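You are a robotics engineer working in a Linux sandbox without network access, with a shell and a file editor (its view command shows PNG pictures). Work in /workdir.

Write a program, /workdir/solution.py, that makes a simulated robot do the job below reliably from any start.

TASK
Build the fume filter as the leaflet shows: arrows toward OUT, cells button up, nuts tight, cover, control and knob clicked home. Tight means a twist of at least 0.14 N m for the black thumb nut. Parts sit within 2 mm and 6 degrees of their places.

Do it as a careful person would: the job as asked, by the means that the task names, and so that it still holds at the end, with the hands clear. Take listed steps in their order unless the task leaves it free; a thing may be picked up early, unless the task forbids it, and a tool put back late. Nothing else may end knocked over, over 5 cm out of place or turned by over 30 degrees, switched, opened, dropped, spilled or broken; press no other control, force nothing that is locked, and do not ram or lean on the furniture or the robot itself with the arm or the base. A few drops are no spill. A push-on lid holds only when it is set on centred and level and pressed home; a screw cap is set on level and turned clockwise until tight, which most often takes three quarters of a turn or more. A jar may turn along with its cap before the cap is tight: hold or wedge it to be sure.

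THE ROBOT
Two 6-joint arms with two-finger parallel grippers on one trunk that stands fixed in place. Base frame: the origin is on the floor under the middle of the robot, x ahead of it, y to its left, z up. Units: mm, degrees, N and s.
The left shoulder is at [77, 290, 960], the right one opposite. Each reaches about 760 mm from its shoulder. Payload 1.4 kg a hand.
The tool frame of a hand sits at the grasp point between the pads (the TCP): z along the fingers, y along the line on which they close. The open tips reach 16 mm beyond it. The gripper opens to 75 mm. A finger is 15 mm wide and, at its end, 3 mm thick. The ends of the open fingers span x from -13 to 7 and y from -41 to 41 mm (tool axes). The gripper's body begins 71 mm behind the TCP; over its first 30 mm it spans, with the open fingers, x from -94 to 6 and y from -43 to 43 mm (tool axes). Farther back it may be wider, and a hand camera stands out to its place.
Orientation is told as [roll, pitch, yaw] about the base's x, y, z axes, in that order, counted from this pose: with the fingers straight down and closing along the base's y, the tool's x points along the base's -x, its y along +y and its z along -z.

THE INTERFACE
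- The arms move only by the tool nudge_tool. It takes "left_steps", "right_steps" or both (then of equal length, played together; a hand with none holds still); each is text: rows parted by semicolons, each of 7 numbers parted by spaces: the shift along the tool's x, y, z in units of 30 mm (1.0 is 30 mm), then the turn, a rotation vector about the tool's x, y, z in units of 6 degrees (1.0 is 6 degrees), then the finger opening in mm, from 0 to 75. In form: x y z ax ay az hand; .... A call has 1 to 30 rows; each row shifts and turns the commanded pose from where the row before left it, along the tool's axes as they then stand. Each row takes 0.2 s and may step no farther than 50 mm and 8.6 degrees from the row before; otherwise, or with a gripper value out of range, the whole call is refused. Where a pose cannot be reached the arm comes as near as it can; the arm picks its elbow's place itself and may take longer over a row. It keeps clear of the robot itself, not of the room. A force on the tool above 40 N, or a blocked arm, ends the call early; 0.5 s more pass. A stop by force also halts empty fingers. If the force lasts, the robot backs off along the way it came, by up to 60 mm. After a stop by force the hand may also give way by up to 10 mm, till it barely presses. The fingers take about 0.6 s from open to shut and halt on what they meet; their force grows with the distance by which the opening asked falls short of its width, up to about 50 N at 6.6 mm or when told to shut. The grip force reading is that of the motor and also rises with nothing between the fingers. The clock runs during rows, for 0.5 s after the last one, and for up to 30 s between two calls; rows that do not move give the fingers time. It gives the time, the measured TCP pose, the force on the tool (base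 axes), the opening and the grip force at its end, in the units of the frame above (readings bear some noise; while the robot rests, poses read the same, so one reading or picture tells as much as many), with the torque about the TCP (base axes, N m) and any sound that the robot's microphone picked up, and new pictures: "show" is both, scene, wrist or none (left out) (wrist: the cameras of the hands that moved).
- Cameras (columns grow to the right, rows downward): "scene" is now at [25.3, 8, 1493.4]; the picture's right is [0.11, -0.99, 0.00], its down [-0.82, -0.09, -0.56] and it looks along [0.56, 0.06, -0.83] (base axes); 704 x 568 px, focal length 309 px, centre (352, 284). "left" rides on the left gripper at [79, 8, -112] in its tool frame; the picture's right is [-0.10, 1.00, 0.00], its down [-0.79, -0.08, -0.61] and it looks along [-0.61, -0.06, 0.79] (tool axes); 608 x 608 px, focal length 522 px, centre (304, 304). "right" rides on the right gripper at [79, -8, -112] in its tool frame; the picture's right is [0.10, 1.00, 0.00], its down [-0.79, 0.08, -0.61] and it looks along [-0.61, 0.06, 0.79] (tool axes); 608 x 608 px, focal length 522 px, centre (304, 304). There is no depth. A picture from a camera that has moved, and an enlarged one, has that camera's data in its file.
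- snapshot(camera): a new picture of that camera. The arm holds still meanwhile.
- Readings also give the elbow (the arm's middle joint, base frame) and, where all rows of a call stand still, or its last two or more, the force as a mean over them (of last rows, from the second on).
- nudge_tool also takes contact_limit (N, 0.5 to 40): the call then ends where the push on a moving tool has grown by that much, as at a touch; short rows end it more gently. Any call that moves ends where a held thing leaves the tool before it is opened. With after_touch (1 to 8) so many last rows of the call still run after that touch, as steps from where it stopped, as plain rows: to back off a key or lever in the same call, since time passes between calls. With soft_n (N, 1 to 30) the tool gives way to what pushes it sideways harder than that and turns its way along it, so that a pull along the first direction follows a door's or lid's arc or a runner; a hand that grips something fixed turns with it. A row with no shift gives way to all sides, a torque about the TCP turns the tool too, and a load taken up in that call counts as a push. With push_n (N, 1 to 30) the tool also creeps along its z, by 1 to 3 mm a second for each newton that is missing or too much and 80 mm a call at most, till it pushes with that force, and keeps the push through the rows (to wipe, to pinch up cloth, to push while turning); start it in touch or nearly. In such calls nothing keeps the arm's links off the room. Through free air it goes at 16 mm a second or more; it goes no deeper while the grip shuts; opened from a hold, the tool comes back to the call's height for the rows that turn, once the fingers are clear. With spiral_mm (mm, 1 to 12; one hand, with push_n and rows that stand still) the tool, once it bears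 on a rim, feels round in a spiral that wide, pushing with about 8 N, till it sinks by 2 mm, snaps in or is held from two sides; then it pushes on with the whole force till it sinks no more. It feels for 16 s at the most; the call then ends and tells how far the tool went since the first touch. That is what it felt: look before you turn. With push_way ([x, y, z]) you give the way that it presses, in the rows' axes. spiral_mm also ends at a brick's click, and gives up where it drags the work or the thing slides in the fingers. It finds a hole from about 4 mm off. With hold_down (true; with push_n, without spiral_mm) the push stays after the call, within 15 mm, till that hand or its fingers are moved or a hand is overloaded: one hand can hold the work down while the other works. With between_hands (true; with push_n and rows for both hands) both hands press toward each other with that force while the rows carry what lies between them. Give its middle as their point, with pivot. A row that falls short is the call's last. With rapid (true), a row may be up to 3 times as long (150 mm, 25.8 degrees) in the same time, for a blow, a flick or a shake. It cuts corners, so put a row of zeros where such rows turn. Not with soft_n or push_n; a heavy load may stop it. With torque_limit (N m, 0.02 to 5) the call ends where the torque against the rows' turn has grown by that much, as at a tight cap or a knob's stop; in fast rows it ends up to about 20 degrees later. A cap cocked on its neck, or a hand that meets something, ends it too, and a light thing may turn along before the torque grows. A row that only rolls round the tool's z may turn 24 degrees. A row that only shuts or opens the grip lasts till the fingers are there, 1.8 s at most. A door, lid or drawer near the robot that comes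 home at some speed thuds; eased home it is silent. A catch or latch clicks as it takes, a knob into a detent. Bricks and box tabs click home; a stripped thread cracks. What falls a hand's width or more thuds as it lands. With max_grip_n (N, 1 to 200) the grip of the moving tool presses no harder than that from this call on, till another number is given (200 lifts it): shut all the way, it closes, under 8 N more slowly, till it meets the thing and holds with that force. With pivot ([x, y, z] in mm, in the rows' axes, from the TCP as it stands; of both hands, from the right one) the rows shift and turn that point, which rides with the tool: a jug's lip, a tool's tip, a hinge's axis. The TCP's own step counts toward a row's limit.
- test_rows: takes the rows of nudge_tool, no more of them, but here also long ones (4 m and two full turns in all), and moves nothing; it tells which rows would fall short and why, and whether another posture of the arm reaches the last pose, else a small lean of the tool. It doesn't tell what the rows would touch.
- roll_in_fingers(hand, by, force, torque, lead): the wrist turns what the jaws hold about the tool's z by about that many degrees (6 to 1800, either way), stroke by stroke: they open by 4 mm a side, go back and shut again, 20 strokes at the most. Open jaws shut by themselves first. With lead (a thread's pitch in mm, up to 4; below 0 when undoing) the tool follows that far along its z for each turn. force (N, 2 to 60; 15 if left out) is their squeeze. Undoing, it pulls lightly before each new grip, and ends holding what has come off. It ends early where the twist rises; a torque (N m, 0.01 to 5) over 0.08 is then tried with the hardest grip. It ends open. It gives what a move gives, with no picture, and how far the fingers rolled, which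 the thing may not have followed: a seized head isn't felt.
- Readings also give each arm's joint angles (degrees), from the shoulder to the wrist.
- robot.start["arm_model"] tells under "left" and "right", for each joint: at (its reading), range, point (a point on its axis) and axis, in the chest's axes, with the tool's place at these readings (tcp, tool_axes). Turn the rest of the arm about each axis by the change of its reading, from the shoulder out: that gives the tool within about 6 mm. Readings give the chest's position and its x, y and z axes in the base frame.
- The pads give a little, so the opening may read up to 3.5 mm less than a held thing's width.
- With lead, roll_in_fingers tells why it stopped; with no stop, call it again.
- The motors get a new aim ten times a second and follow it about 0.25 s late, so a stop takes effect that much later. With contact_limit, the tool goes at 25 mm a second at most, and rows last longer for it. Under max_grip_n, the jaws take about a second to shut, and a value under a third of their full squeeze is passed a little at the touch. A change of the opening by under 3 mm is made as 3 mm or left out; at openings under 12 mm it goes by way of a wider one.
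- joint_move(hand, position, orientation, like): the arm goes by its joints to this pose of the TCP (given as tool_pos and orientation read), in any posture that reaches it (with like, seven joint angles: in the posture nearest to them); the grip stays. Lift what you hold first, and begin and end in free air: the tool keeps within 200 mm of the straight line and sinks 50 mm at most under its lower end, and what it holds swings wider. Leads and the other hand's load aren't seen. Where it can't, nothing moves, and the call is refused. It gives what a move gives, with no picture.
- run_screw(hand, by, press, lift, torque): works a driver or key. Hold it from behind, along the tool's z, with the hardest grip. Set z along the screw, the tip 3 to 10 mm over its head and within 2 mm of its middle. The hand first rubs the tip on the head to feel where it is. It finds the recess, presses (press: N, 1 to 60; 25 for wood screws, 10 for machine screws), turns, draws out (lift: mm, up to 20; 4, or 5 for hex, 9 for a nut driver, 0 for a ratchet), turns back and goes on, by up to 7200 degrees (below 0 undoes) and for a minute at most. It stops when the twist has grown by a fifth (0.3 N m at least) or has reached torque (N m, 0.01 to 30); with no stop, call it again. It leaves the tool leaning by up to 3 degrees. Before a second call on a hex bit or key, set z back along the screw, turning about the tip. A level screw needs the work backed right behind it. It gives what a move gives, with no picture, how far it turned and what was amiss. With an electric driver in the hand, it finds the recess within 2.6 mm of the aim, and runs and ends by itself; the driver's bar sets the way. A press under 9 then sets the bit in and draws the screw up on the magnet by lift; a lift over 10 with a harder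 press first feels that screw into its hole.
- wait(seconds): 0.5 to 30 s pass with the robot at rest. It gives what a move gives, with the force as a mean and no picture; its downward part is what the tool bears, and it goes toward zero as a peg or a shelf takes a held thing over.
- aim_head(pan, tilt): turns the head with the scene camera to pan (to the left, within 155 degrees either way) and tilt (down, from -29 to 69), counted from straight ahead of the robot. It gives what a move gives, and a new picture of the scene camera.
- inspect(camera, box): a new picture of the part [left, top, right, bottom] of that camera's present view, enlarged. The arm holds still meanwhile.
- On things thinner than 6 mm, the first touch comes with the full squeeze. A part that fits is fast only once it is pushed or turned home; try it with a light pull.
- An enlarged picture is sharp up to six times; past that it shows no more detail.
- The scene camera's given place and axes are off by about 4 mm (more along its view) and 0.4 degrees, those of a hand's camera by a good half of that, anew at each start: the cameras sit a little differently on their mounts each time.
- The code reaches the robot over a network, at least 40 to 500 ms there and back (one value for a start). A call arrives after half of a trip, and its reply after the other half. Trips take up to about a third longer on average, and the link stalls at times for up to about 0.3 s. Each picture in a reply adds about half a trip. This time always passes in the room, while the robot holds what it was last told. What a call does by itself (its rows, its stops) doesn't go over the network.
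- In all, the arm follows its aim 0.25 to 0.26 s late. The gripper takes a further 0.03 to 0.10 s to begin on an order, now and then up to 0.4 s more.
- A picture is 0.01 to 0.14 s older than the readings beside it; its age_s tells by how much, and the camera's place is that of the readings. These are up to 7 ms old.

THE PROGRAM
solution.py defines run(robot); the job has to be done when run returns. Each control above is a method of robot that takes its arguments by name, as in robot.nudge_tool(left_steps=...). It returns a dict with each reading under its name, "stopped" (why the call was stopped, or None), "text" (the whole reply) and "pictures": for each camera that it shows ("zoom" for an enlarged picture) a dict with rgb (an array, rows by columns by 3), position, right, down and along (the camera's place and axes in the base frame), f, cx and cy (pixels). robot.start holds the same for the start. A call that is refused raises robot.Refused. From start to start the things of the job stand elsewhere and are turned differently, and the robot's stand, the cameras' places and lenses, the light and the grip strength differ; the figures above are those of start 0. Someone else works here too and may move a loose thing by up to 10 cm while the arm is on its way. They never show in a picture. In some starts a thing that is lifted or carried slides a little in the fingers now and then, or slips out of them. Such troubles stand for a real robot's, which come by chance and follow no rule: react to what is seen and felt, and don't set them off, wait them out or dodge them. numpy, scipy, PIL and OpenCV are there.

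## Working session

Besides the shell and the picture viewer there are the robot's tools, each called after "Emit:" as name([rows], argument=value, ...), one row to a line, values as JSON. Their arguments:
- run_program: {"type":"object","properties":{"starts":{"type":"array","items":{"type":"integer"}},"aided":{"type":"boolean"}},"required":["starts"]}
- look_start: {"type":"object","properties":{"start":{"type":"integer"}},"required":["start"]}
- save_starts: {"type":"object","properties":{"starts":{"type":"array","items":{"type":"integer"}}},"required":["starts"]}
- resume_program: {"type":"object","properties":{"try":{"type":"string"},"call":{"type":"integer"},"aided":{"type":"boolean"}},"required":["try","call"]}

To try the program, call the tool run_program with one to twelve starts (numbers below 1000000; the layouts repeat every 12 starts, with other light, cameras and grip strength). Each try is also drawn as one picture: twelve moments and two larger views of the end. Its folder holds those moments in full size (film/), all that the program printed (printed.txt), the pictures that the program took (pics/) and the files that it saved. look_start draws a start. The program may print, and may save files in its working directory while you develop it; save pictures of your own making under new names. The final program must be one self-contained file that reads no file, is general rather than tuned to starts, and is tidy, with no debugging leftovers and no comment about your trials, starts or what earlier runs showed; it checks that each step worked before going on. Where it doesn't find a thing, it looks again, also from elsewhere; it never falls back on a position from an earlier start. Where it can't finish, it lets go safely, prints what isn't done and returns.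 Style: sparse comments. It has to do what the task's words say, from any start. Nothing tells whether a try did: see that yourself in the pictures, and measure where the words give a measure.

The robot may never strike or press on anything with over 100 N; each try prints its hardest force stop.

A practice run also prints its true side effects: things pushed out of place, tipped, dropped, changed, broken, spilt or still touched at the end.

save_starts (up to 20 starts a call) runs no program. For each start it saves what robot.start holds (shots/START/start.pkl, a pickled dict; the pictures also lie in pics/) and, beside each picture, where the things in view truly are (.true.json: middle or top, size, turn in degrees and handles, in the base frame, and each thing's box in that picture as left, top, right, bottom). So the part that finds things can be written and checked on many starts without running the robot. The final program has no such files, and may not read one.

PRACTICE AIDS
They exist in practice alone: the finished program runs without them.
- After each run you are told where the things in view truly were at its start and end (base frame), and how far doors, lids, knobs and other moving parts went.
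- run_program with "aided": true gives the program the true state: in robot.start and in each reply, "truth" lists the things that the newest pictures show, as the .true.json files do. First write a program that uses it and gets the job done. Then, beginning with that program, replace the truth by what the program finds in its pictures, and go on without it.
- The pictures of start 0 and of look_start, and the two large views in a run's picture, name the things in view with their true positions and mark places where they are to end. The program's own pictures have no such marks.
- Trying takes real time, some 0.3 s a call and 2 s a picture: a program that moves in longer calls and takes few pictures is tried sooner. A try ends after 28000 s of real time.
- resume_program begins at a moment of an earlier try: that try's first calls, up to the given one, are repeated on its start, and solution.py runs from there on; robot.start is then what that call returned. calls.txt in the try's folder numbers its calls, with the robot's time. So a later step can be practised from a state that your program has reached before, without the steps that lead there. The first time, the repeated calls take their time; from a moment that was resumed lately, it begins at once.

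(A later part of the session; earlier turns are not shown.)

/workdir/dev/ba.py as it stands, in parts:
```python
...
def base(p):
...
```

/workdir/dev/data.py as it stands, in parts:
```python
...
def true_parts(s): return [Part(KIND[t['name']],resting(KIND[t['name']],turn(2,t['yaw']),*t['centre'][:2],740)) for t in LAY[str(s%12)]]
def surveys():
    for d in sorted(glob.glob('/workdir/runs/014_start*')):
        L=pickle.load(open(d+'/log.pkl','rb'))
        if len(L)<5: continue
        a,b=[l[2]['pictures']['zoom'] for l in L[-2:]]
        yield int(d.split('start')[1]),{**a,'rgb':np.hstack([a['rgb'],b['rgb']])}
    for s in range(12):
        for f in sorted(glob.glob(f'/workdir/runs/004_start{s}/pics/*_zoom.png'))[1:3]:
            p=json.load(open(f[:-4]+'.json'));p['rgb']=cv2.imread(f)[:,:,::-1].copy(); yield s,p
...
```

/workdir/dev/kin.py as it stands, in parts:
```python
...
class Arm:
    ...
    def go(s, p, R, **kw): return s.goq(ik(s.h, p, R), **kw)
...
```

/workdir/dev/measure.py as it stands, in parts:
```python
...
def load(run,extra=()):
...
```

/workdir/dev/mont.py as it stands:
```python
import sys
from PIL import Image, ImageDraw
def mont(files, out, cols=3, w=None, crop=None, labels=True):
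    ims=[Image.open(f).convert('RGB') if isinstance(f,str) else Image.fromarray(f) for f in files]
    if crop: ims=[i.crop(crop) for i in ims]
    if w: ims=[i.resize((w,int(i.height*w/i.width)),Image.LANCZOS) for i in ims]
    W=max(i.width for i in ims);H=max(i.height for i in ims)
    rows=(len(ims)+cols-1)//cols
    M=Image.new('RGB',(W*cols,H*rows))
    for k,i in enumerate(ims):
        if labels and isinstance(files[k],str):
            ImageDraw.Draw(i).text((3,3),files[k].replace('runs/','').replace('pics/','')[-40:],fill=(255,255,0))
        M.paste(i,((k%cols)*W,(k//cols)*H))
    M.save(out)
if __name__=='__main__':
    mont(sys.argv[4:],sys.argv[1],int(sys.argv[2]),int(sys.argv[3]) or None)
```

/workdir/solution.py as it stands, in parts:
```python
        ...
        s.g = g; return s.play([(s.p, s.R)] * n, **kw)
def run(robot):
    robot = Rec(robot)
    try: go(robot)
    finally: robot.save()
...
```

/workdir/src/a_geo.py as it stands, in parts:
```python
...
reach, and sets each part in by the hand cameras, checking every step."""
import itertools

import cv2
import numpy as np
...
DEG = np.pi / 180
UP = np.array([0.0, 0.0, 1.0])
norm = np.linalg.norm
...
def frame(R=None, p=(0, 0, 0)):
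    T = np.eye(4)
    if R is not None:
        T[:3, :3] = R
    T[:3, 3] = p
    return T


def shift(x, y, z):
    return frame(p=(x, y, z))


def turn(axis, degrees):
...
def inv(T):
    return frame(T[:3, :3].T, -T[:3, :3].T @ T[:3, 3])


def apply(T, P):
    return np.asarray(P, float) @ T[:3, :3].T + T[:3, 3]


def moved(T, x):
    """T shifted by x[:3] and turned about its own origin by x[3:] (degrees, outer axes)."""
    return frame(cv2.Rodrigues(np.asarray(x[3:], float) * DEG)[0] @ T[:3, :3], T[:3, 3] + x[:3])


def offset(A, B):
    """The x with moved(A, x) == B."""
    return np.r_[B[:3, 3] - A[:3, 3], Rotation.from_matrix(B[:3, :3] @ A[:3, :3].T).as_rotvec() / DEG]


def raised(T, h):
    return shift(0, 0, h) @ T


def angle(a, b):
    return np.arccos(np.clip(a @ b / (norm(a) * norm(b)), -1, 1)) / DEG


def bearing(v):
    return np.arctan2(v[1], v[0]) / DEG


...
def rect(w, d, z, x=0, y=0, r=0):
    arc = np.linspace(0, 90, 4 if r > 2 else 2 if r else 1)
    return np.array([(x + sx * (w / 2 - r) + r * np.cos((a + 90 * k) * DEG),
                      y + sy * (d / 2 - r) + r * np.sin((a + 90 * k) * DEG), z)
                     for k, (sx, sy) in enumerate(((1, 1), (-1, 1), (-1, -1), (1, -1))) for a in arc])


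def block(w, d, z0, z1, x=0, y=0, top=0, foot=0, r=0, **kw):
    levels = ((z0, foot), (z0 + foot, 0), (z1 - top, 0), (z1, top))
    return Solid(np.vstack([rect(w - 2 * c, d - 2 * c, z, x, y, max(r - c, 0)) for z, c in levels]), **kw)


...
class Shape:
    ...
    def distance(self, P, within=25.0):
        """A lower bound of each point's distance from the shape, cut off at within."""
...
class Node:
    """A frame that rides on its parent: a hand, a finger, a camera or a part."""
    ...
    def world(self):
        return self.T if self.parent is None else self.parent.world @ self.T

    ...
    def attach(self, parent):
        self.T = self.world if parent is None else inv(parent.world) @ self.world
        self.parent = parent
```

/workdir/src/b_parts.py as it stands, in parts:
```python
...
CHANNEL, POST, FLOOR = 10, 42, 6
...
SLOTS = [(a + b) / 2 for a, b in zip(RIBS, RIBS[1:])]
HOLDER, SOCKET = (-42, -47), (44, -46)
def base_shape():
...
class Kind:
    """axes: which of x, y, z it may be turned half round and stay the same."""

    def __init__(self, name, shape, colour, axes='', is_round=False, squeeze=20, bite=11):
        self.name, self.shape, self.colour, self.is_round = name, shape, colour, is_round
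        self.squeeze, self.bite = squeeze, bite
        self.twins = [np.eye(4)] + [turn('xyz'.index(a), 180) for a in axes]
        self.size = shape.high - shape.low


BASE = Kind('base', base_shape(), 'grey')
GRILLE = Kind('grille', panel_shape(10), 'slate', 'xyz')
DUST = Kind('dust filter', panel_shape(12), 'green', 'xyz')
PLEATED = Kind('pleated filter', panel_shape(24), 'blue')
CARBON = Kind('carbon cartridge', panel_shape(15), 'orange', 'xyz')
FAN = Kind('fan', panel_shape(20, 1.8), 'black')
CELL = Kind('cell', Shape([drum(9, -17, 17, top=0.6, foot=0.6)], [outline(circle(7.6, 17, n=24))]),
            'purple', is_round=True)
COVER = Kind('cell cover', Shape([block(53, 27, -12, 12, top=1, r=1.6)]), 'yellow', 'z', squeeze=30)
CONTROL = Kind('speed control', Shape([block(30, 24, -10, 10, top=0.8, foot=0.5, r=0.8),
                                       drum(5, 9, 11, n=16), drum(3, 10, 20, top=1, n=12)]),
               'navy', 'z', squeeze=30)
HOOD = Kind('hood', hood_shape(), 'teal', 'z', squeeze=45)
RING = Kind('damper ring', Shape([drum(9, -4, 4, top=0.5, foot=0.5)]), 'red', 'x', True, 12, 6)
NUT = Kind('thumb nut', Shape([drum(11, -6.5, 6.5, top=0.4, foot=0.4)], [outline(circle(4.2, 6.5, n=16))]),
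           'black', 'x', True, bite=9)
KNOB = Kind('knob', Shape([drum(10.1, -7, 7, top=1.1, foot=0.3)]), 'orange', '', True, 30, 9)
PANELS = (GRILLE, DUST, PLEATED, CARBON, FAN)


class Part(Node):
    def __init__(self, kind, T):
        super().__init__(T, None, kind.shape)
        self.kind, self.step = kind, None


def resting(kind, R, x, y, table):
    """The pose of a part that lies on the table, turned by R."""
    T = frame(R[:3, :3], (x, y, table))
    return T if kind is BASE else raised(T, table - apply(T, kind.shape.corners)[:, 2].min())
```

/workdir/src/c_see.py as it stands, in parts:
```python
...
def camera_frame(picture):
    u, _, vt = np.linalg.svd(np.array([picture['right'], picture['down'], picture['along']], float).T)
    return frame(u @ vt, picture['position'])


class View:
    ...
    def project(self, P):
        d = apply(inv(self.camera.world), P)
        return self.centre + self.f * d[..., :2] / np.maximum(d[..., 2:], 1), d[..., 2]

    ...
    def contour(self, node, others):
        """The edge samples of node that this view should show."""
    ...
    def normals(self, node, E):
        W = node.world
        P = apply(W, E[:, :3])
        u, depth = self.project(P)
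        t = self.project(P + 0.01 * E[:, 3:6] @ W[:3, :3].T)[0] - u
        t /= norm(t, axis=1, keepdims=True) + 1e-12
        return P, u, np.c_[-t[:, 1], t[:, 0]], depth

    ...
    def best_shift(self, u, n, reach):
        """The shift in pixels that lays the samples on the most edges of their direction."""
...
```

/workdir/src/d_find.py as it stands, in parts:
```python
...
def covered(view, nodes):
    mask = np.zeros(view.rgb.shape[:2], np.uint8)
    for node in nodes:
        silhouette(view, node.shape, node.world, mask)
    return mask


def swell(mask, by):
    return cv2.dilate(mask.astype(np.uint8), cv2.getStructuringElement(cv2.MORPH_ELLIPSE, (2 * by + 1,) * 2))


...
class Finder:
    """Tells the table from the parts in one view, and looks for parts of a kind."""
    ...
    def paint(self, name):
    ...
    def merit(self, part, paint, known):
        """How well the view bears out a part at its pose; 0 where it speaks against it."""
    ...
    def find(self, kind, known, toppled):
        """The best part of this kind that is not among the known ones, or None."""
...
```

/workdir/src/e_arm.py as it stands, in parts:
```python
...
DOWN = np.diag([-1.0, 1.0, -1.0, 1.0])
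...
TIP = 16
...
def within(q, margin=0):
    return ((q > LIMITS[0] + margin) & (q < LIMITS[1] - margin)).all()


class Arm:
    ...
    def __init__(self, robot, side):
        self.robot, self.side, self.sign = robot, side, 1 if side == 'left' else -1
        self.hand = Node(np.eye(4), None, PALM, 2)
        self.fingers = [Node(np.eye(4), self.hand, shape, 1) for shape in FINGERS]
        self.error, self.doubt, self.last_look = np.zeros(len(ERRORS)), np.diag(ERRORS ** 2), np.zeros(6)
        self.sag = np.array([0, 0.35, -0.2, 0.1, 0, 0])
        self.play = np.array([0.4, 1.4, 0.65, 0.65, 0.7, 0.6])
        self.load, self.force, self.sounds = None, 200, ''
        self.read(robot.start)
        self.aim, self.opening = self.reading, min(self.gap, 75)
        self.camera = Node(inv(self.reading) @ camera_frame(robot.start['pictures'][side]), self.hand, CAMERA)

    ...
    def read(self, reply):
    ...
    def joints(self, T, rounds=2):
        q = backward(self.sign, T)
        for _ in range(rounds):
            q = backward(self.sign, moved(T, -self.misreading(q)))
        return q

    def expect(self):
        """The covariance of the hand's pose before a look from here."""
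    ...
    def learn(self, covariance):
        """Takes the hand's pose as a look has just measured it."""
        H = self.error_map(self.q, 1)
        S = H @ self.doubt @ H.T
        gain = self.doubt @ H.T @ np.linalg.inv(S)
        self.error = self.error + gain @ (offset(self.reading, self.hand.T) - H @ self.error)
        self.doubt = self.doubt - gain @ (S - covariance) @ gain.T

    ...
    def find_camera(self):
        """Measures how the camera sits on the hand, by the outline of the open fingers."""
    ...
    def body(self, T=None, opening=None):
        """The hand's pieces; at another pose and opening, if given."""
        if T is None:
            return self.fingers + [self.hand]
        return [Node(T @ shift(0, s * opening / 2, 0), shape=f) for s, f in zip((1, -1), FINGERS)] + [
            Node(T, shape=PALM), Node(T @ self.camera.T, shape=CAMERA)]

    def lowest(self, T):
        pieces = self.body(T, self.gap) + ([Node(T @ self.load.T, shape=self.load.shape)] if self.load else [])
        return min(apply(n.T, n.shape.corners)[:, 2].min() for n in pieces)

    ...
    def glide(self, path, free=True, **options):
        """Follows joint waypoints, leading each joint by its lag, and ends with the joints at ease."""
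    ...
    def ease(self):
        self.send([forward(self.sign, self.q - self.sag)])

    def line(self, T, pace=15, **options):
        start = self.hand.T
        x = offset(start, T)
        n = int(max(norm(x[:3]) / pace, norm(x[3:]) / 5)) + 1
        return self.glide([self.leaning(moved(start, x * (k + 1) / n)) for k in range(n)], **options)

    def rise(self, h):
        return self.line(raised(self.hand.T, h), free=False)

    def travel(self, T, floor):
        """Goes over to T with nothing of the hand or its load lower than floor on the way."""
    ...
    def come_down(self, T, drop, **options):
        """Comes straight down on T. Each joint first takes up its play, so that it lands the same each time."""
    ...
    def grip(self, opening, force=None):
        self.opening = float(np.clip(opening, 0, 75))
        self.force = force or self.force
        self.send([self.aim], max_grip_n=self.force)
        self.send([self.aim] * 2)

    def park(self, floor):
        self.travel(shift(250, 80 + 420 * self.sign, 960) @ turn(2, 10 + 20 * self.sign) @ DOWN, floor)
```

View /tmp/m.png

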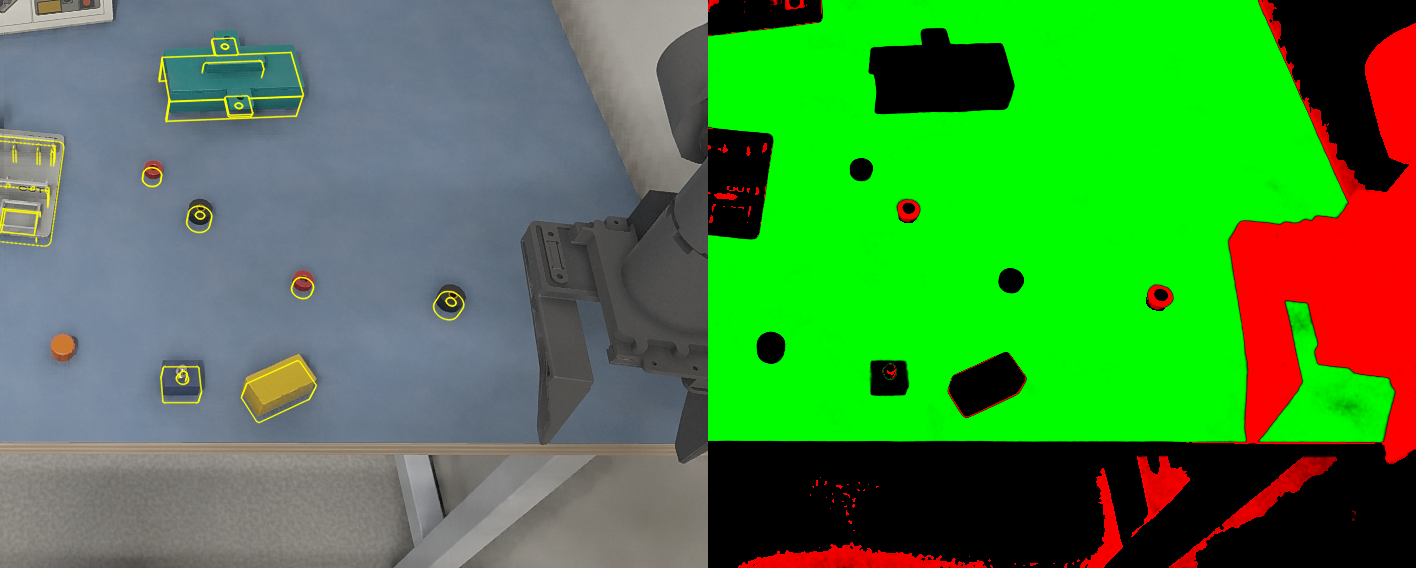

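```bash
cd /workdir; cat > src/f_bench.py <<'E'
# ---------------------------------------------------------------- knowing the bench

KIT = (BASE, HOOD, COVER, PLEATED, DUST, CARBON, CARBON, KNOB, CELL, CELL, RING, RING, CONTROL, FAN,
       GRILLE, GRILLE, NUT, NUT)
GRID = np.dstack(np.meshgrid(np.arange(200, 900, 5.0), np.arange(-620, 620, 5.0), indexing='ij'))
SEATED, HELD = (0.4, 0.4, 0.3, 0.4, 0.4, 0.6), (2, 0.3, 2, 0.7, 3, 0.7)


class Changed(Exception):
    """Things are not where they were thought to be."""


class Failed(Exception):
    pass


class Bench:
    """Keeps track of where every part is."""

    def __init__(self, robot):
        self.robot = robot
        self.arms = [Arm(robot, side) for side in ('left', 'right')]
        self.parts, self.base, self.room = [], None, None
        self.level = robot.start['chest position'][2] - 220

    @property
    def floor(self):
        return self.level + 100

    def loose(self, kind=None):
        return [p for p in self.parts if p.parent is None and p is not self.base and kind in (None, p.kind)]

    def overview(self):
        """The bench as the head sees it, joined from two enlarged pictures."""
        whole = self.robot.snapshot(camera='scene')['pictures']['scene']
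        view = View(whole, Node(camera_frame(whole)))
        (_, bottom), (_, top), (middle, _) = view.project(np.array(
            [(240, 0, self.level), (820, 0, self.level + 50), (450, 30, self.level)]))[0]
        width = (bottom - top) * view.size[0] / view.size[1]
        a, b = (self.robot.inspect(camera='scene', box=[float(v) for v in (left, top, left + width, bottom)])
                ['pictures']['zoom'] for left in (middle - width, middle))
        return View({**a, 'rgb': np.hstack([a['rgb'], b['rgb']])}, Node(camera_frame(a)))

    def survey(self):
        for arm in self.arms:
            arm.park(self.floor)
        if self.base is None:
            self.robot.aim_head(pan=0, tilt=54)
        view = self.overview()
        hands = [n for arm in self.arms for n in arm.body() + [arm.camera]]
        finder = Finder(view, self.level, hands)
        if self.base is None:
            self.base = finder.find(BASE, [], False)
            if self.base is None:
                raise Failed('the base is not to be seen')
            fit([view], [self.base], {self.base: (15, 15, 15, 0.05, 0.05, 2)}, hands, (1.5, 1, 1, 0.7, 0.7, 0.5))
            finder.level = self.level = self.base.T[2, 3]
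            self.parts = [self.base]
        self.recheck(finder)
        self.search(finder)
        if self.room is None:
            self.map_table(finder)
        dbg.survey(self, view)  #D

    def recheck(self, finder):
        """Forgets the loose parts that are gone from their places."""
        for part in self.loose():
            trial = Part(part.kind, part.T)
            others = [p for p in self.parts if p is not part]
            fit([finder.view], [trial], {trial: (3, 3, 0.05, 0.1, 0.1, 3)}, others + finder.arms, (2, 1.5, 1, 0.7))
            if finder.merit(trial, finder.paint(part.kind.colour), others) < 0.55:
                self.parts.remove(part)
            elif norm(offset(part.T, trial.T)) > 4:
                part.T = trial.T

    def missing(self):
        kinds = list(KIT)
        for part in self.parts:
            kinds.remove(part.kind)
        return kinds

    def search(self, finder):
        for toppled in (False, True):
            for kind in self.missing():
                if part := finder.find(kind, self.parts, toppled):
                    self.parts.append(part)

    def map_table(self, finder):
        """For each point of the grid, how far it is from the table's edge and from things that are not parts."""
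        u, _ = finder.view.project(np.dstack([GRID, np.full(GRID.shape[:2], self.level)]))
        top = (finder.table > 0.5) | (swell(covered(finder.view, self.parts), 6) > 0)
        top = cv2.remap(top.astype(np.uint8), u.astype(np.float32), None, cv2.INTER_NEAREST)
        self.room = 5 * cv2.distanceTransform(cv2.medianBlur(top, 3), cv2.DIST_L2, 5)

    def room_at(self, P):
        i, j = np.clip((P[..., :2] - GRID[0, 0]) / 5 + 0.5, 0, np.array(self.room.shape) - 1).astype(int).T
        return self.room[i, j]

    # looking with a hand

    def align(self, view, arm, seen, others, reach, rolls):
        """Turns the hand's pose about its camera till the parts lie roughly on their pictures."""
        C, back, trials = arm.camera.world, inv(arm.camera.T), []
        edges = [(p, view.contour(p, others)) for p in seen]
        for roll in rolls:
            arm.hand.T = C @ turn(2, roll) @ back
            u, n = (np.vstack([view.normals(p, E)[k] for p, E in edges]) for k in (1, 2))
            some = slice(None, None, len(u) // 400 + 1)
            miss, score = view.best_shift(u[some], n[some], reach)
            miss = miss / view.f / DEG
            trials.append((score, C @ turn(2, roll) @ turn(0, miss[1]) @ turn(1, -miss[0]) @ back))
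        arm.hand.T = max(trials, key=lambda t: t[0])[1]

    def freedom(self, part, arm):
        if part is arm.load:
            return HELD
        return SEATED if part.parent else (2.5, 2.5, 0.05, 0.05, 0.05, 2.5)

    def look(self, arm, target, around=None):
        """Measures the hand, its load and the parts in view against each other."""
        arm.ease()
        views = [arm.view()]
        doubt = arm.expect()
        others = self.parts + arm.body()
        seen = [p for p in self.parts if len(views[0].contour(p, others)) > 10 or p is target]
        prior = {arm.hand: arm.hand.T} | {p: p.seat for p in seen if p.parent is self.base}
        unsure = np.trace(doubt[3:, 3:]) > 1.5
        self.align(views[0], arm, [p for p in seen if p is not arm.load], others,
                   *((72, (-4, -2, 0, 2, 4)) if unsure else (36, (-2, 0, 2))))
        free = {arm.hand: doubt} | {p: self.freedom(p, arm) for p in seen}
        prior = {p: p.T for p in seen} | prior
        C = fit(views, seen, free, others, (4, 3, 3) * unsure + (2.5, 2, 1.5, 1, 0.7, 0.5), prior)
        if around is not None:
            views.append(arm.view(around, 100))
            C = fit(views, seen, free, others, (0.6, 0.4, 0.3), prior)
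        support = {p: views[0].support(p, others) for p in seen}
        dbg.look(self, arm, views, seen, others, support, prior)  #D
        if support[target][0] < 0.35:
            for node, T in prior.items():
                node.T = T
            raise Changed(f'the {target.kind.name} is not where it was')
        arm.learn(C[arm.hand])

E
cat > src/g_plan.py <<'E'
# ---------------------------------------------------------------- choosing grips and places

LEANS = (0, 10, 20, 30, 38, 45, 52)


class Grasp:
    """T is the hand's pose in the part's frame."""

    def __init__(self, T, width, cost):
        self.T, self.width, self.cost = T, width, cost


def grasps(part):
    """The ways to take a part from above as it lies."""
    kind, axes = part.kind, np.eye(3)
    k = abs(part.world[2, :3]).argmax()
    up = axes[k] * np.sign(part.world[2, k])
    spins = kind.is_round and k == 2
    middle, half = kind.handle
    ways = [turn(2, a)[:3, 0] for a in range(0, 360, 15)] if spins else [s * a for a in axes for s in (1, -1)]
    bite = kind.bite if k == 2 or kind in PANELS and k == 1 else min(2 * half[k] - 1.5, half[k] + 6, 16)
    for across in (w for w in ways if abs(w @ up) < 0.5):
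        along = np.cross(up, across)
        width, length = (2 * half[0], 0) if spins else (2 * abs(across) @ half, abs(along) @ half)
        slides = (0, 0.5, -0.5, 1, -1) if length > 16 else (0,)
        for lean, sign, slide in itertools.product(LEANS, (1, -1), slides) if width < 62 else ():
            if lean or sign > 0:
                R = frame(np.c_[along, across, -up]) @ turn(1, sign * lean)
                low = (apply(R, [(-6, 0, TIP), (7, 0, TIP)]) @ up).min()
                side = slide * (length - 7) - apply(R, (0, 0, TIP - 5)) @ along
                R[:3, 3] = middle + along * side + up * (half[k] - bite - low)
                yield Grasp(R, width, lean / 12 + abs(slide) + 2 * (kind in PANELS and k == 2 and width > 40))


def gap(a, b, within=25.0):
    """About how far two placed shapes are apart."""
    T = inv(b.world) @ a.world
    if norm(apply(T, a.shape.mid) - b.shape.mid) > a.shape.radius + b.shape.radius + within:
        return within
    return min(b.shape.distance(apply(T, a.shape.edges[::2, :3]), within).min(),
               a.shape.distance(apply(inv(T), b.shape.edges[::2, :3]), within).min())


def strain(arm, T, lift=40):
    """The cost of a hand's pose that is come down on from lift above; None if it is out of reach."""
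    if T[2, 2] > -0.57 or not within(arm.joints(T, 0), -6):
        return None
    q, above = arm.joints(T), arm.joints(raised(T, lift))
    if not (within(q) and within(above)):
        return None
    return (q[5] / 70) ** 2 + ((q[4] - 90) / 35) ** 2 + max(0, 42 - q[2]) / 8 + max(0, above[3] - 79) / 5


class Planner(Bench):
    def clearance(self, arm, T, opening, parts, within=12.0):
        """The least room round the hand at T. The palm and the camera are given 8 mm more than the fingers."""
        least = within
        for piece, spare in zip(arm.body(T, opening), (0, 0, 8, 8)):
            for part in parts:
                least = min(least, gap(piece, part, within + spare) - spare)
            if spare:
                least = min(least, apply(piece.T, piece.shape.corners)[:, 2].min() - self.level - spare)
        return least

    def take_cost(self, arm, part, T, grasp):
        """What it costs to take or leave the part at T with this grasp, and the opening to do it with."""
        hand = T @ grasp.T
        cost = strain(arm, hand)
        if cost is None or self.clearance(arm, hand, grasp.width + 12, [Node(T, shape=part.shape)]) < 1:
            return None
        others = [p for p in self.parts if p is not part]
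        options = [(min(self.clearance(arm, hand, opening, others), (opening - grasp.width) / 2 + 2), opening)
                   for opening in {min(grasp.width + spare, 75) for spare in (9, 18)}]
        room, opening = max(options)
        return (cost + 14 / room - 1.2, opening) if room > 2.5 else None

    def seat_cost(self, arm, part, step, grasp):
        """The cheapest of the part's right poses on the base for this grasp: cost, seat, height of letting go."""
        others = [p for p in self.parts if p is not part]
        spins = range(0, 360, 15) if part.kind.is_round else (0,)
        options = []
        for seat in (step.seat @ turn(2, a) @ twin for a in spins for twin in part.kind.twins):
            hand = self.base.world @ seat @ grasp.T
            if hand[2, 2] < -np.cos(step.lean * DEG) and (cost := strain(arm, hand, step.entry + 30)) is not None:
                options.append((cost, seat, hand))
        best = None
        for cost, seat, hand in sorted(options, key=lambda o: o[0]):
            if best and cost >= best[0]:
                break
            for lift in np.arange(0, step.drop + 0.1, 1.5):
                room = self.clearance(arm, raised(hand, lift), grasp.width + 6, others, 8)
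                if room > 1.4:
                    total = cost + 6 / room - 0.75 * (lift == 0) - 3 * (lift > 0)
                    best = min(best or (np.inf,), (max(total, cost), seat, lift), key=lambda o: o[0])
                    break
        return best

    def takes(self, part, T):
        """Arms and grasps that reach the part at T, cheapest first by what is quickly told."""
        stand_in = Part(part.kind, T)
        options = [(g.cost + cost, arm, g) for g in grasps(stand_in) for arm in self.arms
                   if (cost := strain(arm, T @ g.T)) is not None]
        return sorted(options, key=lambda o: o[0])

    def direct(self, part, T, step):
        """The best way to bring the part from T to its seat in one grip, or None."""
        best = None
        for rough, arm, grasp in self.takes(part, T):
            if best and rough >= best.cost - 0.5:
                break
            if (take := self.take_cost(arm, part, T, grasp)) and (put := self.seat_cost(arm, part, step, grasp)):
                cost = grasp.cost + take[0] + put[0]
                if best is None or cost < best.cost:
                    best = SimpleNamespace(cost=cost, arm=arm, grasp=grasp, opening=take[1], seat=put[1], lift=put[2])
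        return best

    def spots(self, part, avoid=()):
        """Free places on the table near the robot, the best first."""
        P = GRID[::3, ::3].reshape(-1, 2)
        P = np.c_[P, np.full(len(P), self.level + 5)]
        radius = norm(part.kind.size[:2]) / 2
        room = self.room_at(P) - 25
        for other in [p for p in self.parts if p is not part] + list(avoid):
            room = np.minimum(room, other.shape.distance(apply(inv(other.world), P), 150.0))
        room -= radius
        far = np.hypot(P[:, 0] - 60, abs(P[:, 1]) - 300)
        cost = norm(P - part.world[:3, 3], axis=1) / 150 + abs(far - 380) / 60 - np.minimum(room, 45) / 12
        chosen = []
        for k in np.argsort(cost):
            if room[k] > 12 and -370 < P[k, 1] < 480 and all(norm(P[k] - c) > 60 for c in chosen):
                chosen.append(P[k])
        return chosen[:6]

    def detour(self, part, step, avoid=()):
        """The best way to set the part down elsewhere: so that it can be seated from there, if a step is given."""
        spots, best = self.spots(part, avoid), None
        for rough, arm, grasp in self.takes(part, part.world):
            if best and rough >= best.cost - 2:
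                break
            if not (take := self.take_cost(arm, part, part.world, grasp)):
                continue
            options = []
            for k, (x, y, _) in enumerate(spots):
                for yaw in range(0, 360, 30):
                    T = resting(part.kind, turn(2, yaw) @ part.world, x, y, self.level)
                    if (cost := strain(arm, T @ grasp.T)) is not None:
                        options.append((cost + 0.4 * k, T))
            for cost, T in sorted(options, key=lambda o: o[0])[:8]:
                if best and grasp.cost + take[0] + cost >= best.cost:
                    break
                if put := self.take_cost(arm, part, T, grasp):
                    onward = self.direct(part, T, step) if step else SimpleNamespace(cost=0)
                    cost += grasp.cost + take[0] + (onward.cost if onward else np.inf)
                    if cost < (best.cost if best else np.inf):
                        best = SimpleNamespace(cost=cost, arm=arm, grasp=grasp, opening=take[1], T=T, release=put[1])
        return best

E
python - <<'E'
s=open('/workdir/src/a_geo.py').read()
s=s.replace("import itertools\n","import itertools\nfrom types import SimpleNamespace\n")
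open('/workdir/src/a_geo.py','w').write(s)
s=open('/workdir/src/b_parts.py').read()
s=s.replace("def __init__(self, name, shape, colour, axes='', is_round=False, squeeze=20, bite=11):","def __init__(self, name, shape, colour, axes='', is_round=False, squeeze=20, bite=11, handle=None):")
s=s.replace("""        self.size = shape.high - shape.low
""","""        self.size = shape.high - shape.low
        self.handle = np.array(handle or (shape.mid, self.size / 2), float)
""")
s=s.replace("BASE = Kind('base', base_shape(), 'grey')","BASE = Kind('base', base_shape(), 'grey', '', True, 50, 16, ((0, CHANNEL - POST, 42), (6, 6, 14.6)))")
s=s.replace("'purple', is_round=True)","'purple', '', True, 25, 13)")
s=s.replace("'navy', 'z', squeeze=30)","'navy', 'z', squeeze=30, bite=9, handle=((0, 0, 0), (15, 12, 10)))")
s=s.replace("'teal', 'z', squeeze=45)","'teal', 'z', squeeze=45, handle=((0, 0, 16.5), (30, 7, 7)))")
s=s.replace("""        self.kind, self.step = kind, None
""","""        self.kind, self.seat = kind, None
""")
s=s.replace("""class Part(Node):""","""class Step:
    \"\"\"entry: the height over its seat at which the part meets its guide. drop: from how high it may be let go.\"\"\"

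    def __init__(self, kind, place, entry, drop=0, lean=35, press=0):
        self.kind, self.seat, self.entry, self.drop, self.lean, self.press = kind, shift(*place), entry, drop, lean, press


STEPS = [Step(kind, (SLOTS[slot], CHANNEL, FLOOR + 25), 20, 14, 42)
         for kind, slot in ((GRILLE, 0), (GRILLE, 6), (DUST, 1), (PLEATED, 2), (CARBON, 3), (CARBON, 4), (FAN, 5))]
STEPS += [Step(CELL, (HOLDER[0] + x, HOLDER[1], FLOOR + 17), 15, lean=22) for x in (13, -13)]
STEPS += [Step(COVER, (*HOLDER, 33), 19, lean=22), Step(CONTROL, (*SOCKET, FLOOR + 10), 6.2, lean=22),
          Step(HOOD, (0, CHANNEL, 50.1), 29.5, lean=12)]
STEPS += [Step(RING, (0, CHANNEL + y, 63.6), 20.4, lean=22) for y in (POST, -POST)]
STEPS += [Step(NUT, (0, CHANNEL + y, 74.1), 12.4, lean=5) for y in (POST, -POST)]
STEPS += [Step(KNOB, (*SOCKET, 34.5), 8.5, lean=22)]


class Part(Node):""")
open('/workdir/src/b_parts.py','w').write(s)
E
sed -i 's/\[a-e\]_/[a-g]_/' dev/data.py
cat > dev/t_plan.py <<'E'
exec(open('/workdir/dev/data.py').read())
class FakeRobot:
    start=pickle.load(open('/workdir/shots/0/start.pkl','rb'))
def bench(s):
    B=Planner(FakeRobot); B.level=740; B.parts=true_parts(s); B.base=B.parts[0]
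    for k in B.missing(): B.parts.append(Part(k,resting(k,turn(2,-90),*{CONTROL:(380,-100),KNOB:(380,-400)}[k],740)))
    B.room=np.minimum(GRID[...,0]-330,790-GRID[...,0]).clip(0); return B
if __name__=='__main__':
  for s in map(int,sys.argv[1:]):
    B=bench(s); B.base.T=shift(425,-35,740)@turn(2,-135); print('layout',s)
    for p in B.loose():
        if gap(p,B.base)<20:
            t=time.time(); d=B.detour(p,None); print(' clear',p.kind.name,d and (d.arm.side,d.T[:2,3]),'%.1fs'%(time.time()-t)); p.T=d.T
    for st in STEPS:
        t=time.time(); o=[(B.direct(p,p.T,st),p) for p in B.loose(st.kind)]; d,p=min(o,key=lambda o:o[0].cost if o[0] else 99); msg=''
        if d is None:
            e=B.detour(p,st)
            if e is None: print('  ',st.kind.name,p.T[:2,3],'NO WAY'); p.seat=p.T=st.seat; p.parent=B.base; continue
            msg='via %s lean %.0f'%(e.T[:2,3],angle((p.T@e.grasp.T)[:3,2],-UP)); p.T=e.T; d=B.direct(p,p.T,st)
        H=B.base.world@d.seat@d.grasp.T
        print('  %-16s'%st.kind.name,p.T[:2,3],d.arm.side[0],'c%.1f lean%.0f w%.0f o%.0f lift%.1f'%(d.cost,angle(H[:3,2],-UP),d.grasp.width,d.opening,d.lift),d.arm.joints(H).round(0),msg,'%.1fs'%(time.time()-t))
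        p.seat=p.T=d.seat; p.parent=B.base
E
python dev/t_plan.py 0 5
```

```text
layout 0
 clear speed control ('right', array([ 440., -335.])) 0.2s
  grille           [443. 383.] l c0.9 lean10 w10 o28 lift0.0 [36. 65. 44. 61. 88. -9.]  0.2s
  grille           [691. 122.] l c5.2 lean38 w10 o28 lift0.0 [ 50.  35. 107.  -0.  93.   4.]  0.1s
  dust filter      [397. 202.] l c1.2 lean10 w12 o30 lift13.5 [38. 64. 46. 60. 89. -7.]  0.2s
  pleated filter   [569. 238.] l c0.9 lean10 w24 o42 lift13.5 [40. 64. 47. 59. 89. -5.]  0.1s
  carbon cartridge [483. 264.] l c0.9 lean10 w15 o33 lift13.5 [43. 63. 49. 59. 90. -2.]  0.2s
  carbon cartridge [561. 144.] l c1.7 lean10 w15 o33 lift13.5 [45. 60. 55. 55. 90. -0.]  0.1s
  fan              [566. 301.] l c0.9 lean10 w20 o38 lift13.5 [47. 63. 49. 59. 90.  2.]  0.1s
  cell             [376.  69.] r c0.9 lean0 w18 o36 lift0.0 [ 44.  69.  42.  69.  90. -16.]  1.9s
  cell             [508. 199.] l c1.1 lean0 w18 o36 lift0.0 [31. 55. 68. 56. 90. 61.]  0.7s
  cell cover       [ 431. -197.] r c2.2 lean10 w27 o45 lift0.0 [42. 58. 61. 51. 90. -3.]  0.3s
  speed control    [ 440. -335.] r c2.4 lean0 w30 o48 lift0.0 [ 48.  42.  97.  41.  90. -87.]  0.1s
  hood             [485. 190.] l c1.7 lean10 w60 o75 lift0.0 [43. 62. 46. 62. 90. -2.] via [485. 190.] lean 45 1.1s
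  damper ring      [ 515. -175.] r c3.2 lean0 w18 o36 lift0.0 [26. 59. 54. 67. 90. 41.]  4.7s
  damper ring      [ 512. -137.] r c2.6 lean0 w18 o36 lift0.0 [40. 57. 56. 66. 90. -5.]  1.8s
  thumb nut        [ 442. -256.] r c0.9 lean0 w22 o40 lift0.0 [26. 58. 53. 69. 90. 41.]  0.9s
  thumb nut        [ 557. -337.] r c1.3 lean0 w22 o40 lift0.0 [40. 57. 55. 68. 90. -5.]  0.2s
  knob             [ 380. -400.] r c1.2 lean0 w20 o38 lift0.0 [ 47.  44.  89.  47.  90. -58.]  0.9s
layout 5
 clear speed control None 0.3sTraceback (most recent call last):
  File "/workdir/dev/t_plan.py", line 13, in <module>
    t=time.time(); d=B.detour(p,None); print(' clear',p.kind.name,d and (d.arm.side,d.T[:2,3]),'%.1fs'%(time.time()-t)); p.T=d.T
                                                                                                                             ^^^
AttributeError: 'NoneType' object has no attribute 'T'
```

```bash
cd /workdir; cat > src/h_job.py <<'E'
# ---------------------------------------------------------------- handling

def sideways(A, B, point):
    """How far a point that rides with A is to the side of where it would be with B."""
    return norm((apply(A, point) - apply(B, point))[:2])


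class Handler(Planner):
    def hover(self, arm, T):
        """Goes to the lowest free place above T."""
        arm.travel(T, self.floor)

    def settle(self, arm, goal, point, tolerance, tries=5):
        """Comes down on goal from free air, again and again till the point is no more to the side than allowed."""
        for k in range(tries):
            if k:
                arm.rise(self.floor - arm.lowest(arm.hand.T))
            arm.come_down(goal, max(self.floor - arm.lowest(goal), 20))
            dbg.say('  settle', offset(goal, arm.hand.T), apply(arm.hand.T, point) - apply(goal, point), arm.q - arm.joints(goal))  #D
            if sideways(arm.hand.T, goal, point) < tolerance * (1 + 0.15 * k):
                return True
        return False

    def take(self, part, plan):
        arm, grasp = plan.arm, plan.grasp
        for other in self.arms:
            if other is not arm and not other.parked:
                other.park(self.floor)
        arm.opening, arm.parked = min(plan.opening, 75), False
        for _ in range(3):
            before = arm.joints(part.world @ grasp.T)
            self.hover(arm, part.world @ grasp.T)
            self.look(arm, part)
            if abs(arm.joints(part.world @ grasp.T) - before).max() < 1.5:
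                break
        goal = part.world @ grasp.T
        clear = apply(part.world, part.shape.corners)[:, 2].max() + 4 - arm.lowest(goal)
        self.settle(arm, raised(goal, clear), (0, 0, TIP), 1.5)
        arm.line(goal)
        dbg.say(' take', part.kind.name, offset(goal, arm.hand.T))  #D
        arm.grip(0, part.kind.squeeze)
        dbg.say(' gap', arm.gap, grasp.width, arm.reply[arm.side + '_gripper_force'])  #D
        if not grasp.width - 4.5 < arm.gap < grasp.width + 2.5:
            arm.grip(plan.opening)
            raise Changed(f'the {part.kind.name} was not gripped')
        part.attach(arm.hand)
        arm.load = part
        part.T[1, 3] = inv(grasp.T)[1, 3]

    def let_go(self, arm, opening, parent=None):
        part, arm.load = arm.load, None
        part.attach(parent)
        arm.grip(opening)
        return part

    def relocate(self, part, plan):
        arm = plan.arm
        self.take(part, plan)
        self.hover(arm, plan.T @ inv(part.T))
        self.look(arm, part)
        goal = plan.T @ inv(part.T)
        self.settle(arm, raised(goal, 8), (0, 0, TIP), 4)
        arm.line(raised(goal, -2), 5, free=False)
        self.let_go(arm, plan.release)
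        part.T = resting(part.kind, plan.T, *part.T[:2, 3], self.level)
        self.hover(arm, arm.hand.T)
        self.look(arm, part)

    # the base

    def site(self):
        for x in range(330, 430, 5):
            T = shift(x, -35, self.level) @ turn(2, -135)
            if self.room_at(apply(T, rect(150, 126, 0, r=6))).min() >= 5:
                break
        return T

    def track(self, site):
        x = offset(self.base.T, site)
        return [moved(self.base.T, x * np.repeat([t, t * t], 3)) for t in np.linspace(0, 1, 11)]

    def bring_base(self):
        site = self.site()
        way = [Node(T, shape=PLINTH) for T in self.track(site)]
        while blockers := [p for p in self.loose() if min(gap(p, n) for n in way[2:]) < 10 or gap(p, way[-1]) < 20]:
            plans = [(plan, p) for p in blockers if (plan := self.detour(p, None, way))]
            if not plans:
                raise Failed('the way for the base cannot be cleared')
            plan, part = min(plans, key=lambda o: o[0].cost)
            dbg.say('clear', part.kind.name, part.T[:3, 3], plan.T[:3, 3], plan.arm.side)  #D
            self.relocate(part, plan)
        best = None
        for rough, arm, grasp in self.takes(self.base, self.base.T):
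            costs = [strain(arm, n.T @ grasp.T) for n in way[::2]]
            if None not in costs and (take := self.take_cost(arm, self.base, self.base.T, grasp)):
                cost = grasp.cost + take[0] + max(costs)
                if best is None or cost < best.cost:
                    best = SimpleNamespace(cost=cost, arm=arm, grasp=grasp, opening=take[1])
        if best is None:
            raise Failed('the base cannot be reached')
        arm = best.arm
        dbg.say('drag', arm.side, best.cost, site[:3, 3])  #D
        self.take(self.base, best)
        arm.glide([arm.joints(T @ inv(self.base.T)) for T in self.track_world(site)], False)
        self.let_go(arm, best.opening)
        self.base.T = resting(BASE, turn(2, bearing(self.base.T[:3, 0])), *self.base.T[:2, 3], self.level)
        self.hover(arm, arm.hand.T)
        self.look(arm, self.base)

    def track_world(self, site):
        x = offset(self.base.world, site)
        return [moved(self.base.world, x * np.repeat([t, t * t], 3)) for t in np.linspace(0, 1, 16)]

    # seating

    def line_up(self, arm, part, step, seat):
        def goal(lift):
            return raised(self.base.world @ seat, lift) @ inv(part.T)

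        def foot():
            return apply(part.T, inv(seat)[:3, :3] @ (0, 0, -part.kind.size[2] / 2))

        self.hover(arm, goal(0))
        self.look(arm, part)
        for k in range(4):
            self.settle(arm, goal(step.entry + 6), foot(), 0.7)
            self.look(arm, part, apply(arm.hand.T, foot()))
            miss = offset(raised(self.base.world @ seat, step.entry + 6), part.world)
            dbg.say(' lined', miss, apply(arm.hand.T, foot()) - apply(goal(step.entry + 6), foot()), 'in hand', part.T[:3, 3])  #D
            if sideways(arm.hand.T, goal(step.entry + 6), foot()) < 0.9 + 0.15 * k and norm(miss[3:]) < 2:
                break
            arm.rise(self.floor - arm.lowest(arm.hand.T))
        return goal

    def fetch(self, step):
        for _ in range(3):
            plans = [(plan, p) for p in self.loose(step.kind) if (plan := self.direct(p, p.T, step))]
            if plans:
                plan, part = min(plans, key=lambda o: o[0].cost)
                dbg.say('fetch', part.kind.name, part.T[:3, 3], plan.arm.side, plan.cost, plan.lift)  #D
                self.take(part, plan)
                return part, plan
            plans = [(plan, p) for p in self.loose(step.kind) if (plan := self.detour(p, step))]
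            if not plans:
                raise Failed(f'the {step.kind.name} cannot be reached')
            plan, part = min(plans, key=lambda o: o[0].cost)
            dbg.say('stage', part.kind.name, part.T[:3, 3], plan.T[:3, 3], plan.arm.side)  #D
            self.relocate(part, plan)

    def set_in(self, step):
        part, plan = self.fetch(step)
        arm = plan.arm
        goal = self.line_up(arm, part, step, plan.seat)
        arm.line(goal(plan.lift), 8, free=False)
        dbg.say(' down', offset(goal(plan.lift), arm.hand.T), arm.reply[arm.side + '_wrist_force'], arm.sounds)  #D
        self.let_go(arm, plan.grasp.width + 6, self.base)
        part.seat = part.T = plan.seat
        self.hover(arm, arm.hand.T)
        self.look(arm, self.base)
        dbg.seat(self, part)  #D

    def begin(self):
        for arm in self.arms:
            arm.find_camera()
        self.survey()

E
python - <<'E'
s=open('/workdir/src/e_arm.py').read()
s=s.replace("self.load, self.force, self.sounds = None, 200, ''","self.load, self.force, self.sounds, self.parked = None, 200, '', False")
s=s.replace("""turn(2, 10 + 20 * self.sign) @ DOWN, floor)
""","""turn(2, 10 + 20 * self.sign) @ DOWN, floor)
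        self.parked = True
""")
open('/workdir/src/e_arm.py','w').write(s)
s=open('/workdir/src/b_parts.py').read()
s=s.replace("PANELS = (","PLINTH = Shape([block(150, 126, 0, 80, r=6, step=4)])\nPANELS = (")
open('/workdir/src/b_parts.py','w').write(s)
s=open('/workdir/src/g_plan.py').read()
s=s.replace("2 * (kind in PANELS and k == 2 and width > 40))","2 * (k == 2 and width > 40))")
open('/workdir/src/g_plan.py','w').write(s)
E
cat > dev/dbg.py <<'E'
import pickle, time, traceback, os
np.set_printoptions(precision=1, suppress=True, linewidth=200)
NAMES={'filter base':BASE,'filter grille':GRILLE,'dust filter':DUST,'pleated filter':PLEATED,'carbon cartridge':CARBON,'filter fan':FAN,'filter hood':HOOD,'damper ring':RING,'battery cell':CELL,'black thumb nut':NUT,'cell cover':COVER,'speed control':CONTROL,'speed knob':KNOB}
class Rec:
    def __init__(s, robot):
        s.robot = robot; s.start = robot.start; s.Refused = robot.Refused; s.n = 0; s.last = robot.start; s.truth = robot.start.get('truth'); s.calls = []
    def __getattr__(s, name):
        f = getattr(s.robot, name)
        def call(**kw):
            r = f(**kw); s.n += 1
            if 'time_s' in r: s.last = r
            if r.get('truth'): s.truth = r['truth']
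            s.calls.append((name, kw, {k: v for k, v in r.items() if k not in ('pictures',)}))
            extra = [l for l in r['text'].split('\n') if not l.startswith(('left_', 'right_', 'time_s', 'chest', 'head pan', 'left joints', 'right joints'))]
            if extra and name not in ('snapshot', 'inspect', 'aim_head'): dbg.say('   >', name, ' | '.join(extra)[:400])
            return r
        return call
class dbg:
    f = None; robot = None; k = 0; t0 = time.time(); base = 0
    @classmethod
    def say(c, *a):
        if c.f is None: c.f = open('log.txt', 'w')
        print('%4d %5.0f' % (c.robot.n + c.base, c.robot.last['time_s']) if c.robot else '', *[('%.2f' % v if isinstance(v, float) else v) for v in a], file=c.f, flush=True)
    @staticmethod
    def overlay(v, nodes, others):
        im = (255 * (v.rgb / 255.) ** .7).astype(np.uint8)
        for nd in nodes:
            E = v.contour(nd, others)
            if not len(E): continue
            _, u, n, _ = v.normals(nd, E)
            for a, b in zip(u, n):
                t = np.array([b[1], -b[0]]) * 1.2
                cv2.line(im, tuple(((a - t) * 16).astype(int).tolist()), tuple(((a + t) * 16).astype(int).tolist()), (255, 255, 0), 1, cv2.LINE_AA, 4)
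        return im
    @classmethod
    def save(c, name, im):
        cv2.imwrite('%s_%04d.jpg' % (name, c.robot.n + c.base), im[:, :, ::-1], [1, 88])
    @classmethod
    def survey(c, B, v):
        c.save('s', c.overlay(v, B.parts, B.parts)); c.say('survey level', B.level, 'missing', [k.name for k in B.missing()], 'real %.0f' % (time.time() - c.t0))
    @classmethod
    def look(c, B, arm, views, seen, others, support, prior):
        c.save('l', np.hstack([c.overlay(v, seen, others) for v in views]))
        c.say('  look', arm.side[0], offset(prior[arm.hand], arm.hand.T), ' '.join('%s:%.2f%s' % (p.kind.name[:4], s[0], '' if norm(offset(prior[p], p.T)) < 2 else offset(prior[p], p.T)) for p, s in support.items()))
    @classmethod
    def seat(c, B, part):
        msg = ''
        T = c.robot.truth or []
        b = [t for t in T if t['name'] == 'filter base']
        if b:
            W = shift(*b[0]['centre'][:2], 740) @ turn(2, b[0]['yaw']); m = [t for t in T if NAMES.get(t['name']) is part.kind]
            if m:
                t = min(m, key=lambda t: norm(apply(inv(W), t['centre']) - part.seat[:3, 3]))
                msg = ('true', apply(inv(W), t['centre']), 'yaw', t['yaw'] - b[0]['yaw'], 'tilt', t['tilt'], t['foot_top_z'])
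        c.say('SEAT', part.kind.name, part.seat[:3, 3], offset(part.seat, part.T), *msg, 'real %.0f' % (time.time() - c.t0))
    @classmethod
    def state(c, B):
        ref = lambda p: None if p.parent is None else 'base' if p.parent is B.base else [a.hand for a in B.arms].index(p.parent)
        skip = ('robot', 'hand', 'fingers', 'camera', 'load', 'wide', 'reply')
        return dict(parts=[(p.kind.name, ref(p), {k: v for k, v in vars(p).items() if k not in ('kind', 'parent', 'shape')}) for p in B.parts],
                    arms=[({k: v for k, v in vars(a).items() if k not in skip}, a.camera.T, a.hand.T, [f.T for f in a.fingers]) for a in B.arms],
                    rest={k: v for k, v in vars(B).items() if k not in ('robot', 'arms', 'parts', 'base')})
    @classmethod
    def mark(c, B, tag=''):
        pickle.dump(c.state(B), open('m_%04d.pkl' % (c.robot.n + c.base), 'wb')); c.say('MARK', tag)
    @classmethod
    def restore(c, B, path):
        S = pickle.load(open(path, 'rb')); kinds = {k.name: k for k in KIT}; B.parts = []; c.base = int(path[-8:-4])
        for name, ref, v in S['parts']:
            p = Part(kinds[name], None); vars(p).update(v); B.parts.append(p)
            if p.kind is BASE: B.base = p
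        for p, (_, ref, _) in zip(B.parts, S['parts']):
            p.parent = None if ref is None else B.base if ref == 'base' else B.arms[ref].hand
            if ref in (0, 1): B.arms[ref].load = p
        for a, (v, C, H, F) in zip(B.arms, S['arms']):
            vars(a).update(v); a.camera.T = C; a.hand.T = H
            for f, T in zip(a.fingers, F): f.T = T
        vars(B).update(S['rest'])
def run(robot):
    dbg.robot = robot = Rec(robot)
    if 'arm_model' not in robot.start:
        robot.start = {**pickle.load(open('/workdir/shots/0/start.pkl', 'rb')), **{k: v for k, v in robot.start.items() if k != 'pictures'}}
    try: go(robot)
    except Exception: dbg.say(traceback.format_exc()); print(traceback.format_exc()[-300:])
    finally: pickle.dump(robot.calls, open('calls.pkl', 'wb'))
E
cat > dev/build.py <<'E'
import sys,glob
src=''.join(open(f).read().rstrip('\n')+'\n\n\n' for f in sorted(glob.glob('/workdir/src/*.py')))
if len(sys.argv)>1: src=src.replace('def run(robot)','def real_run(robot)')+open('/workdir/dev/dbg.py').read()+open(sys.argv[1]).read()
else: src=''.join(l for l in src.splitlines(True) if not l.rstrip().endswith('#D')).rstrip('\n')+'\n'
open('/workdir/solution.py','w').write(src)
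E
cat > dev/x1.py <<'E'
def go(robot):
    B=Handler(robot); B.begin(); dbg.mark(B)
    B.bring_base(); dbg.mark(B)
    for st in STEPS[:9]:
        B.set_in(st); dbg.mark(B)
E
python dev/build.py dev/x1.py; python -c "import solution"
```

```text
(no output)
```

Emit:
run_program(starts=[0], aided=true)

```text
start 0: the program ran to its end; ended at 11 s after 8 calls; force stops 0; side effects: none; picture: runs/015_start0/film.png
truly, at the start (base frame, mm): filter base middle [560.0, -7.0, 780.0], turned -68.0 degrees; filter grille middle [443.0, 383.0, 765.0], turned -81.0 degrees; dust filter middle [397.0, 202.0, 765.0], turned -67.0 degrees; pleated filter middle [569.0, 238.0, 765.0], turned -84.0 degrees; carbon cartridge middle [483.0, 264.0, 765.0], turned -98.0 degrees; carbon cartridge middle [561.0, 144.0, 765.0], turned -89.0 degrees; filter fan middle [566.0, 301.0, 765.0], turned -94.0 degrees; filter grille middle [691.0, 122.0, 765.0], turned -123.0 degrees; filter hood middle [627.0, -223.0, 764.0], turned -95.0 degrees; damper ring middle [512.0, -137.0, 744.0], turned -92.0 degrees; battery cell middle [508.0, 199.0, 758.0], turned -125.0 degrees; damper ring middle [515.0, -175.0, 744.0], turned -91.0 degrees; battery cell middle [376.0, 69.0, 758.0], turned -62.0 degrees; black thumb nut middle [442.0, -256.0, 747.0], turned -81.0 degrees; black thumb nut middle [557.0, -337.0, 747.0], turned -113.0 degrees; cell cover middle [431.0, -197.0, 752.0], turned -59.0 degrees
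truly, at the end (base frame, mm): filter base middle [560.0, -7.0, 780.0], turned -68.0 degrees; filter grille middle [443.0, 383.0, 765.0], turned -81.0 degrees; dust filter middle [397.0, 202.0, 765.0], turned -67.0 degrees; pleated filter middle [569.0, 238.0, 765.0], turned -84.0 degrees; carbon cartridge middle [483.0, 264.0, 765.0], turned -98.0 degrees; carbon cartridge middle [561.0, 144.0, 765.0], turned -89.0 degrees; filter fan middle [566.0, 301.0, 765.0], turned -94.0 degrees; filter grille middle [691.0, 122.0, 765.0], turned -123.0 degrees; filter hood middle [627.0, -223.0, 764.0], turned -95.0 degrees; damper ring middle [512.0, -137.0, 744.0], turned -92.0 degrees; battery cell middle [508.0, 199.0, 758.0], turned -125.0 degrees; damper ring middle [515.0, -175.0, 744.0], turned -91.0 degrees; battery cell middle [376.0, 69.0, 758.0], turned -62.0 degrees; black thumb nut middle [442.0, -256.0, 747.0], turned -81.0 degrees; black thumb nut middle [557.0, -337.0, 747.0], turned -113.0 degrees; cell cover middle [431.0, -197.0, 752.0], turned -59.0 degrees
71, in go
    B=Handler(robot); B.begin(); dbg.mark(B)
                      ~~~~~~~^^
  File "solution.py", line 1282, in begin
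    self.survey()
    ~~~~~~~~~~~^^
  File "solution.py", line 870, in survey
    raise Failed('the base is not to be seen')
<run_path>.Failed: the base is not to be seen
```

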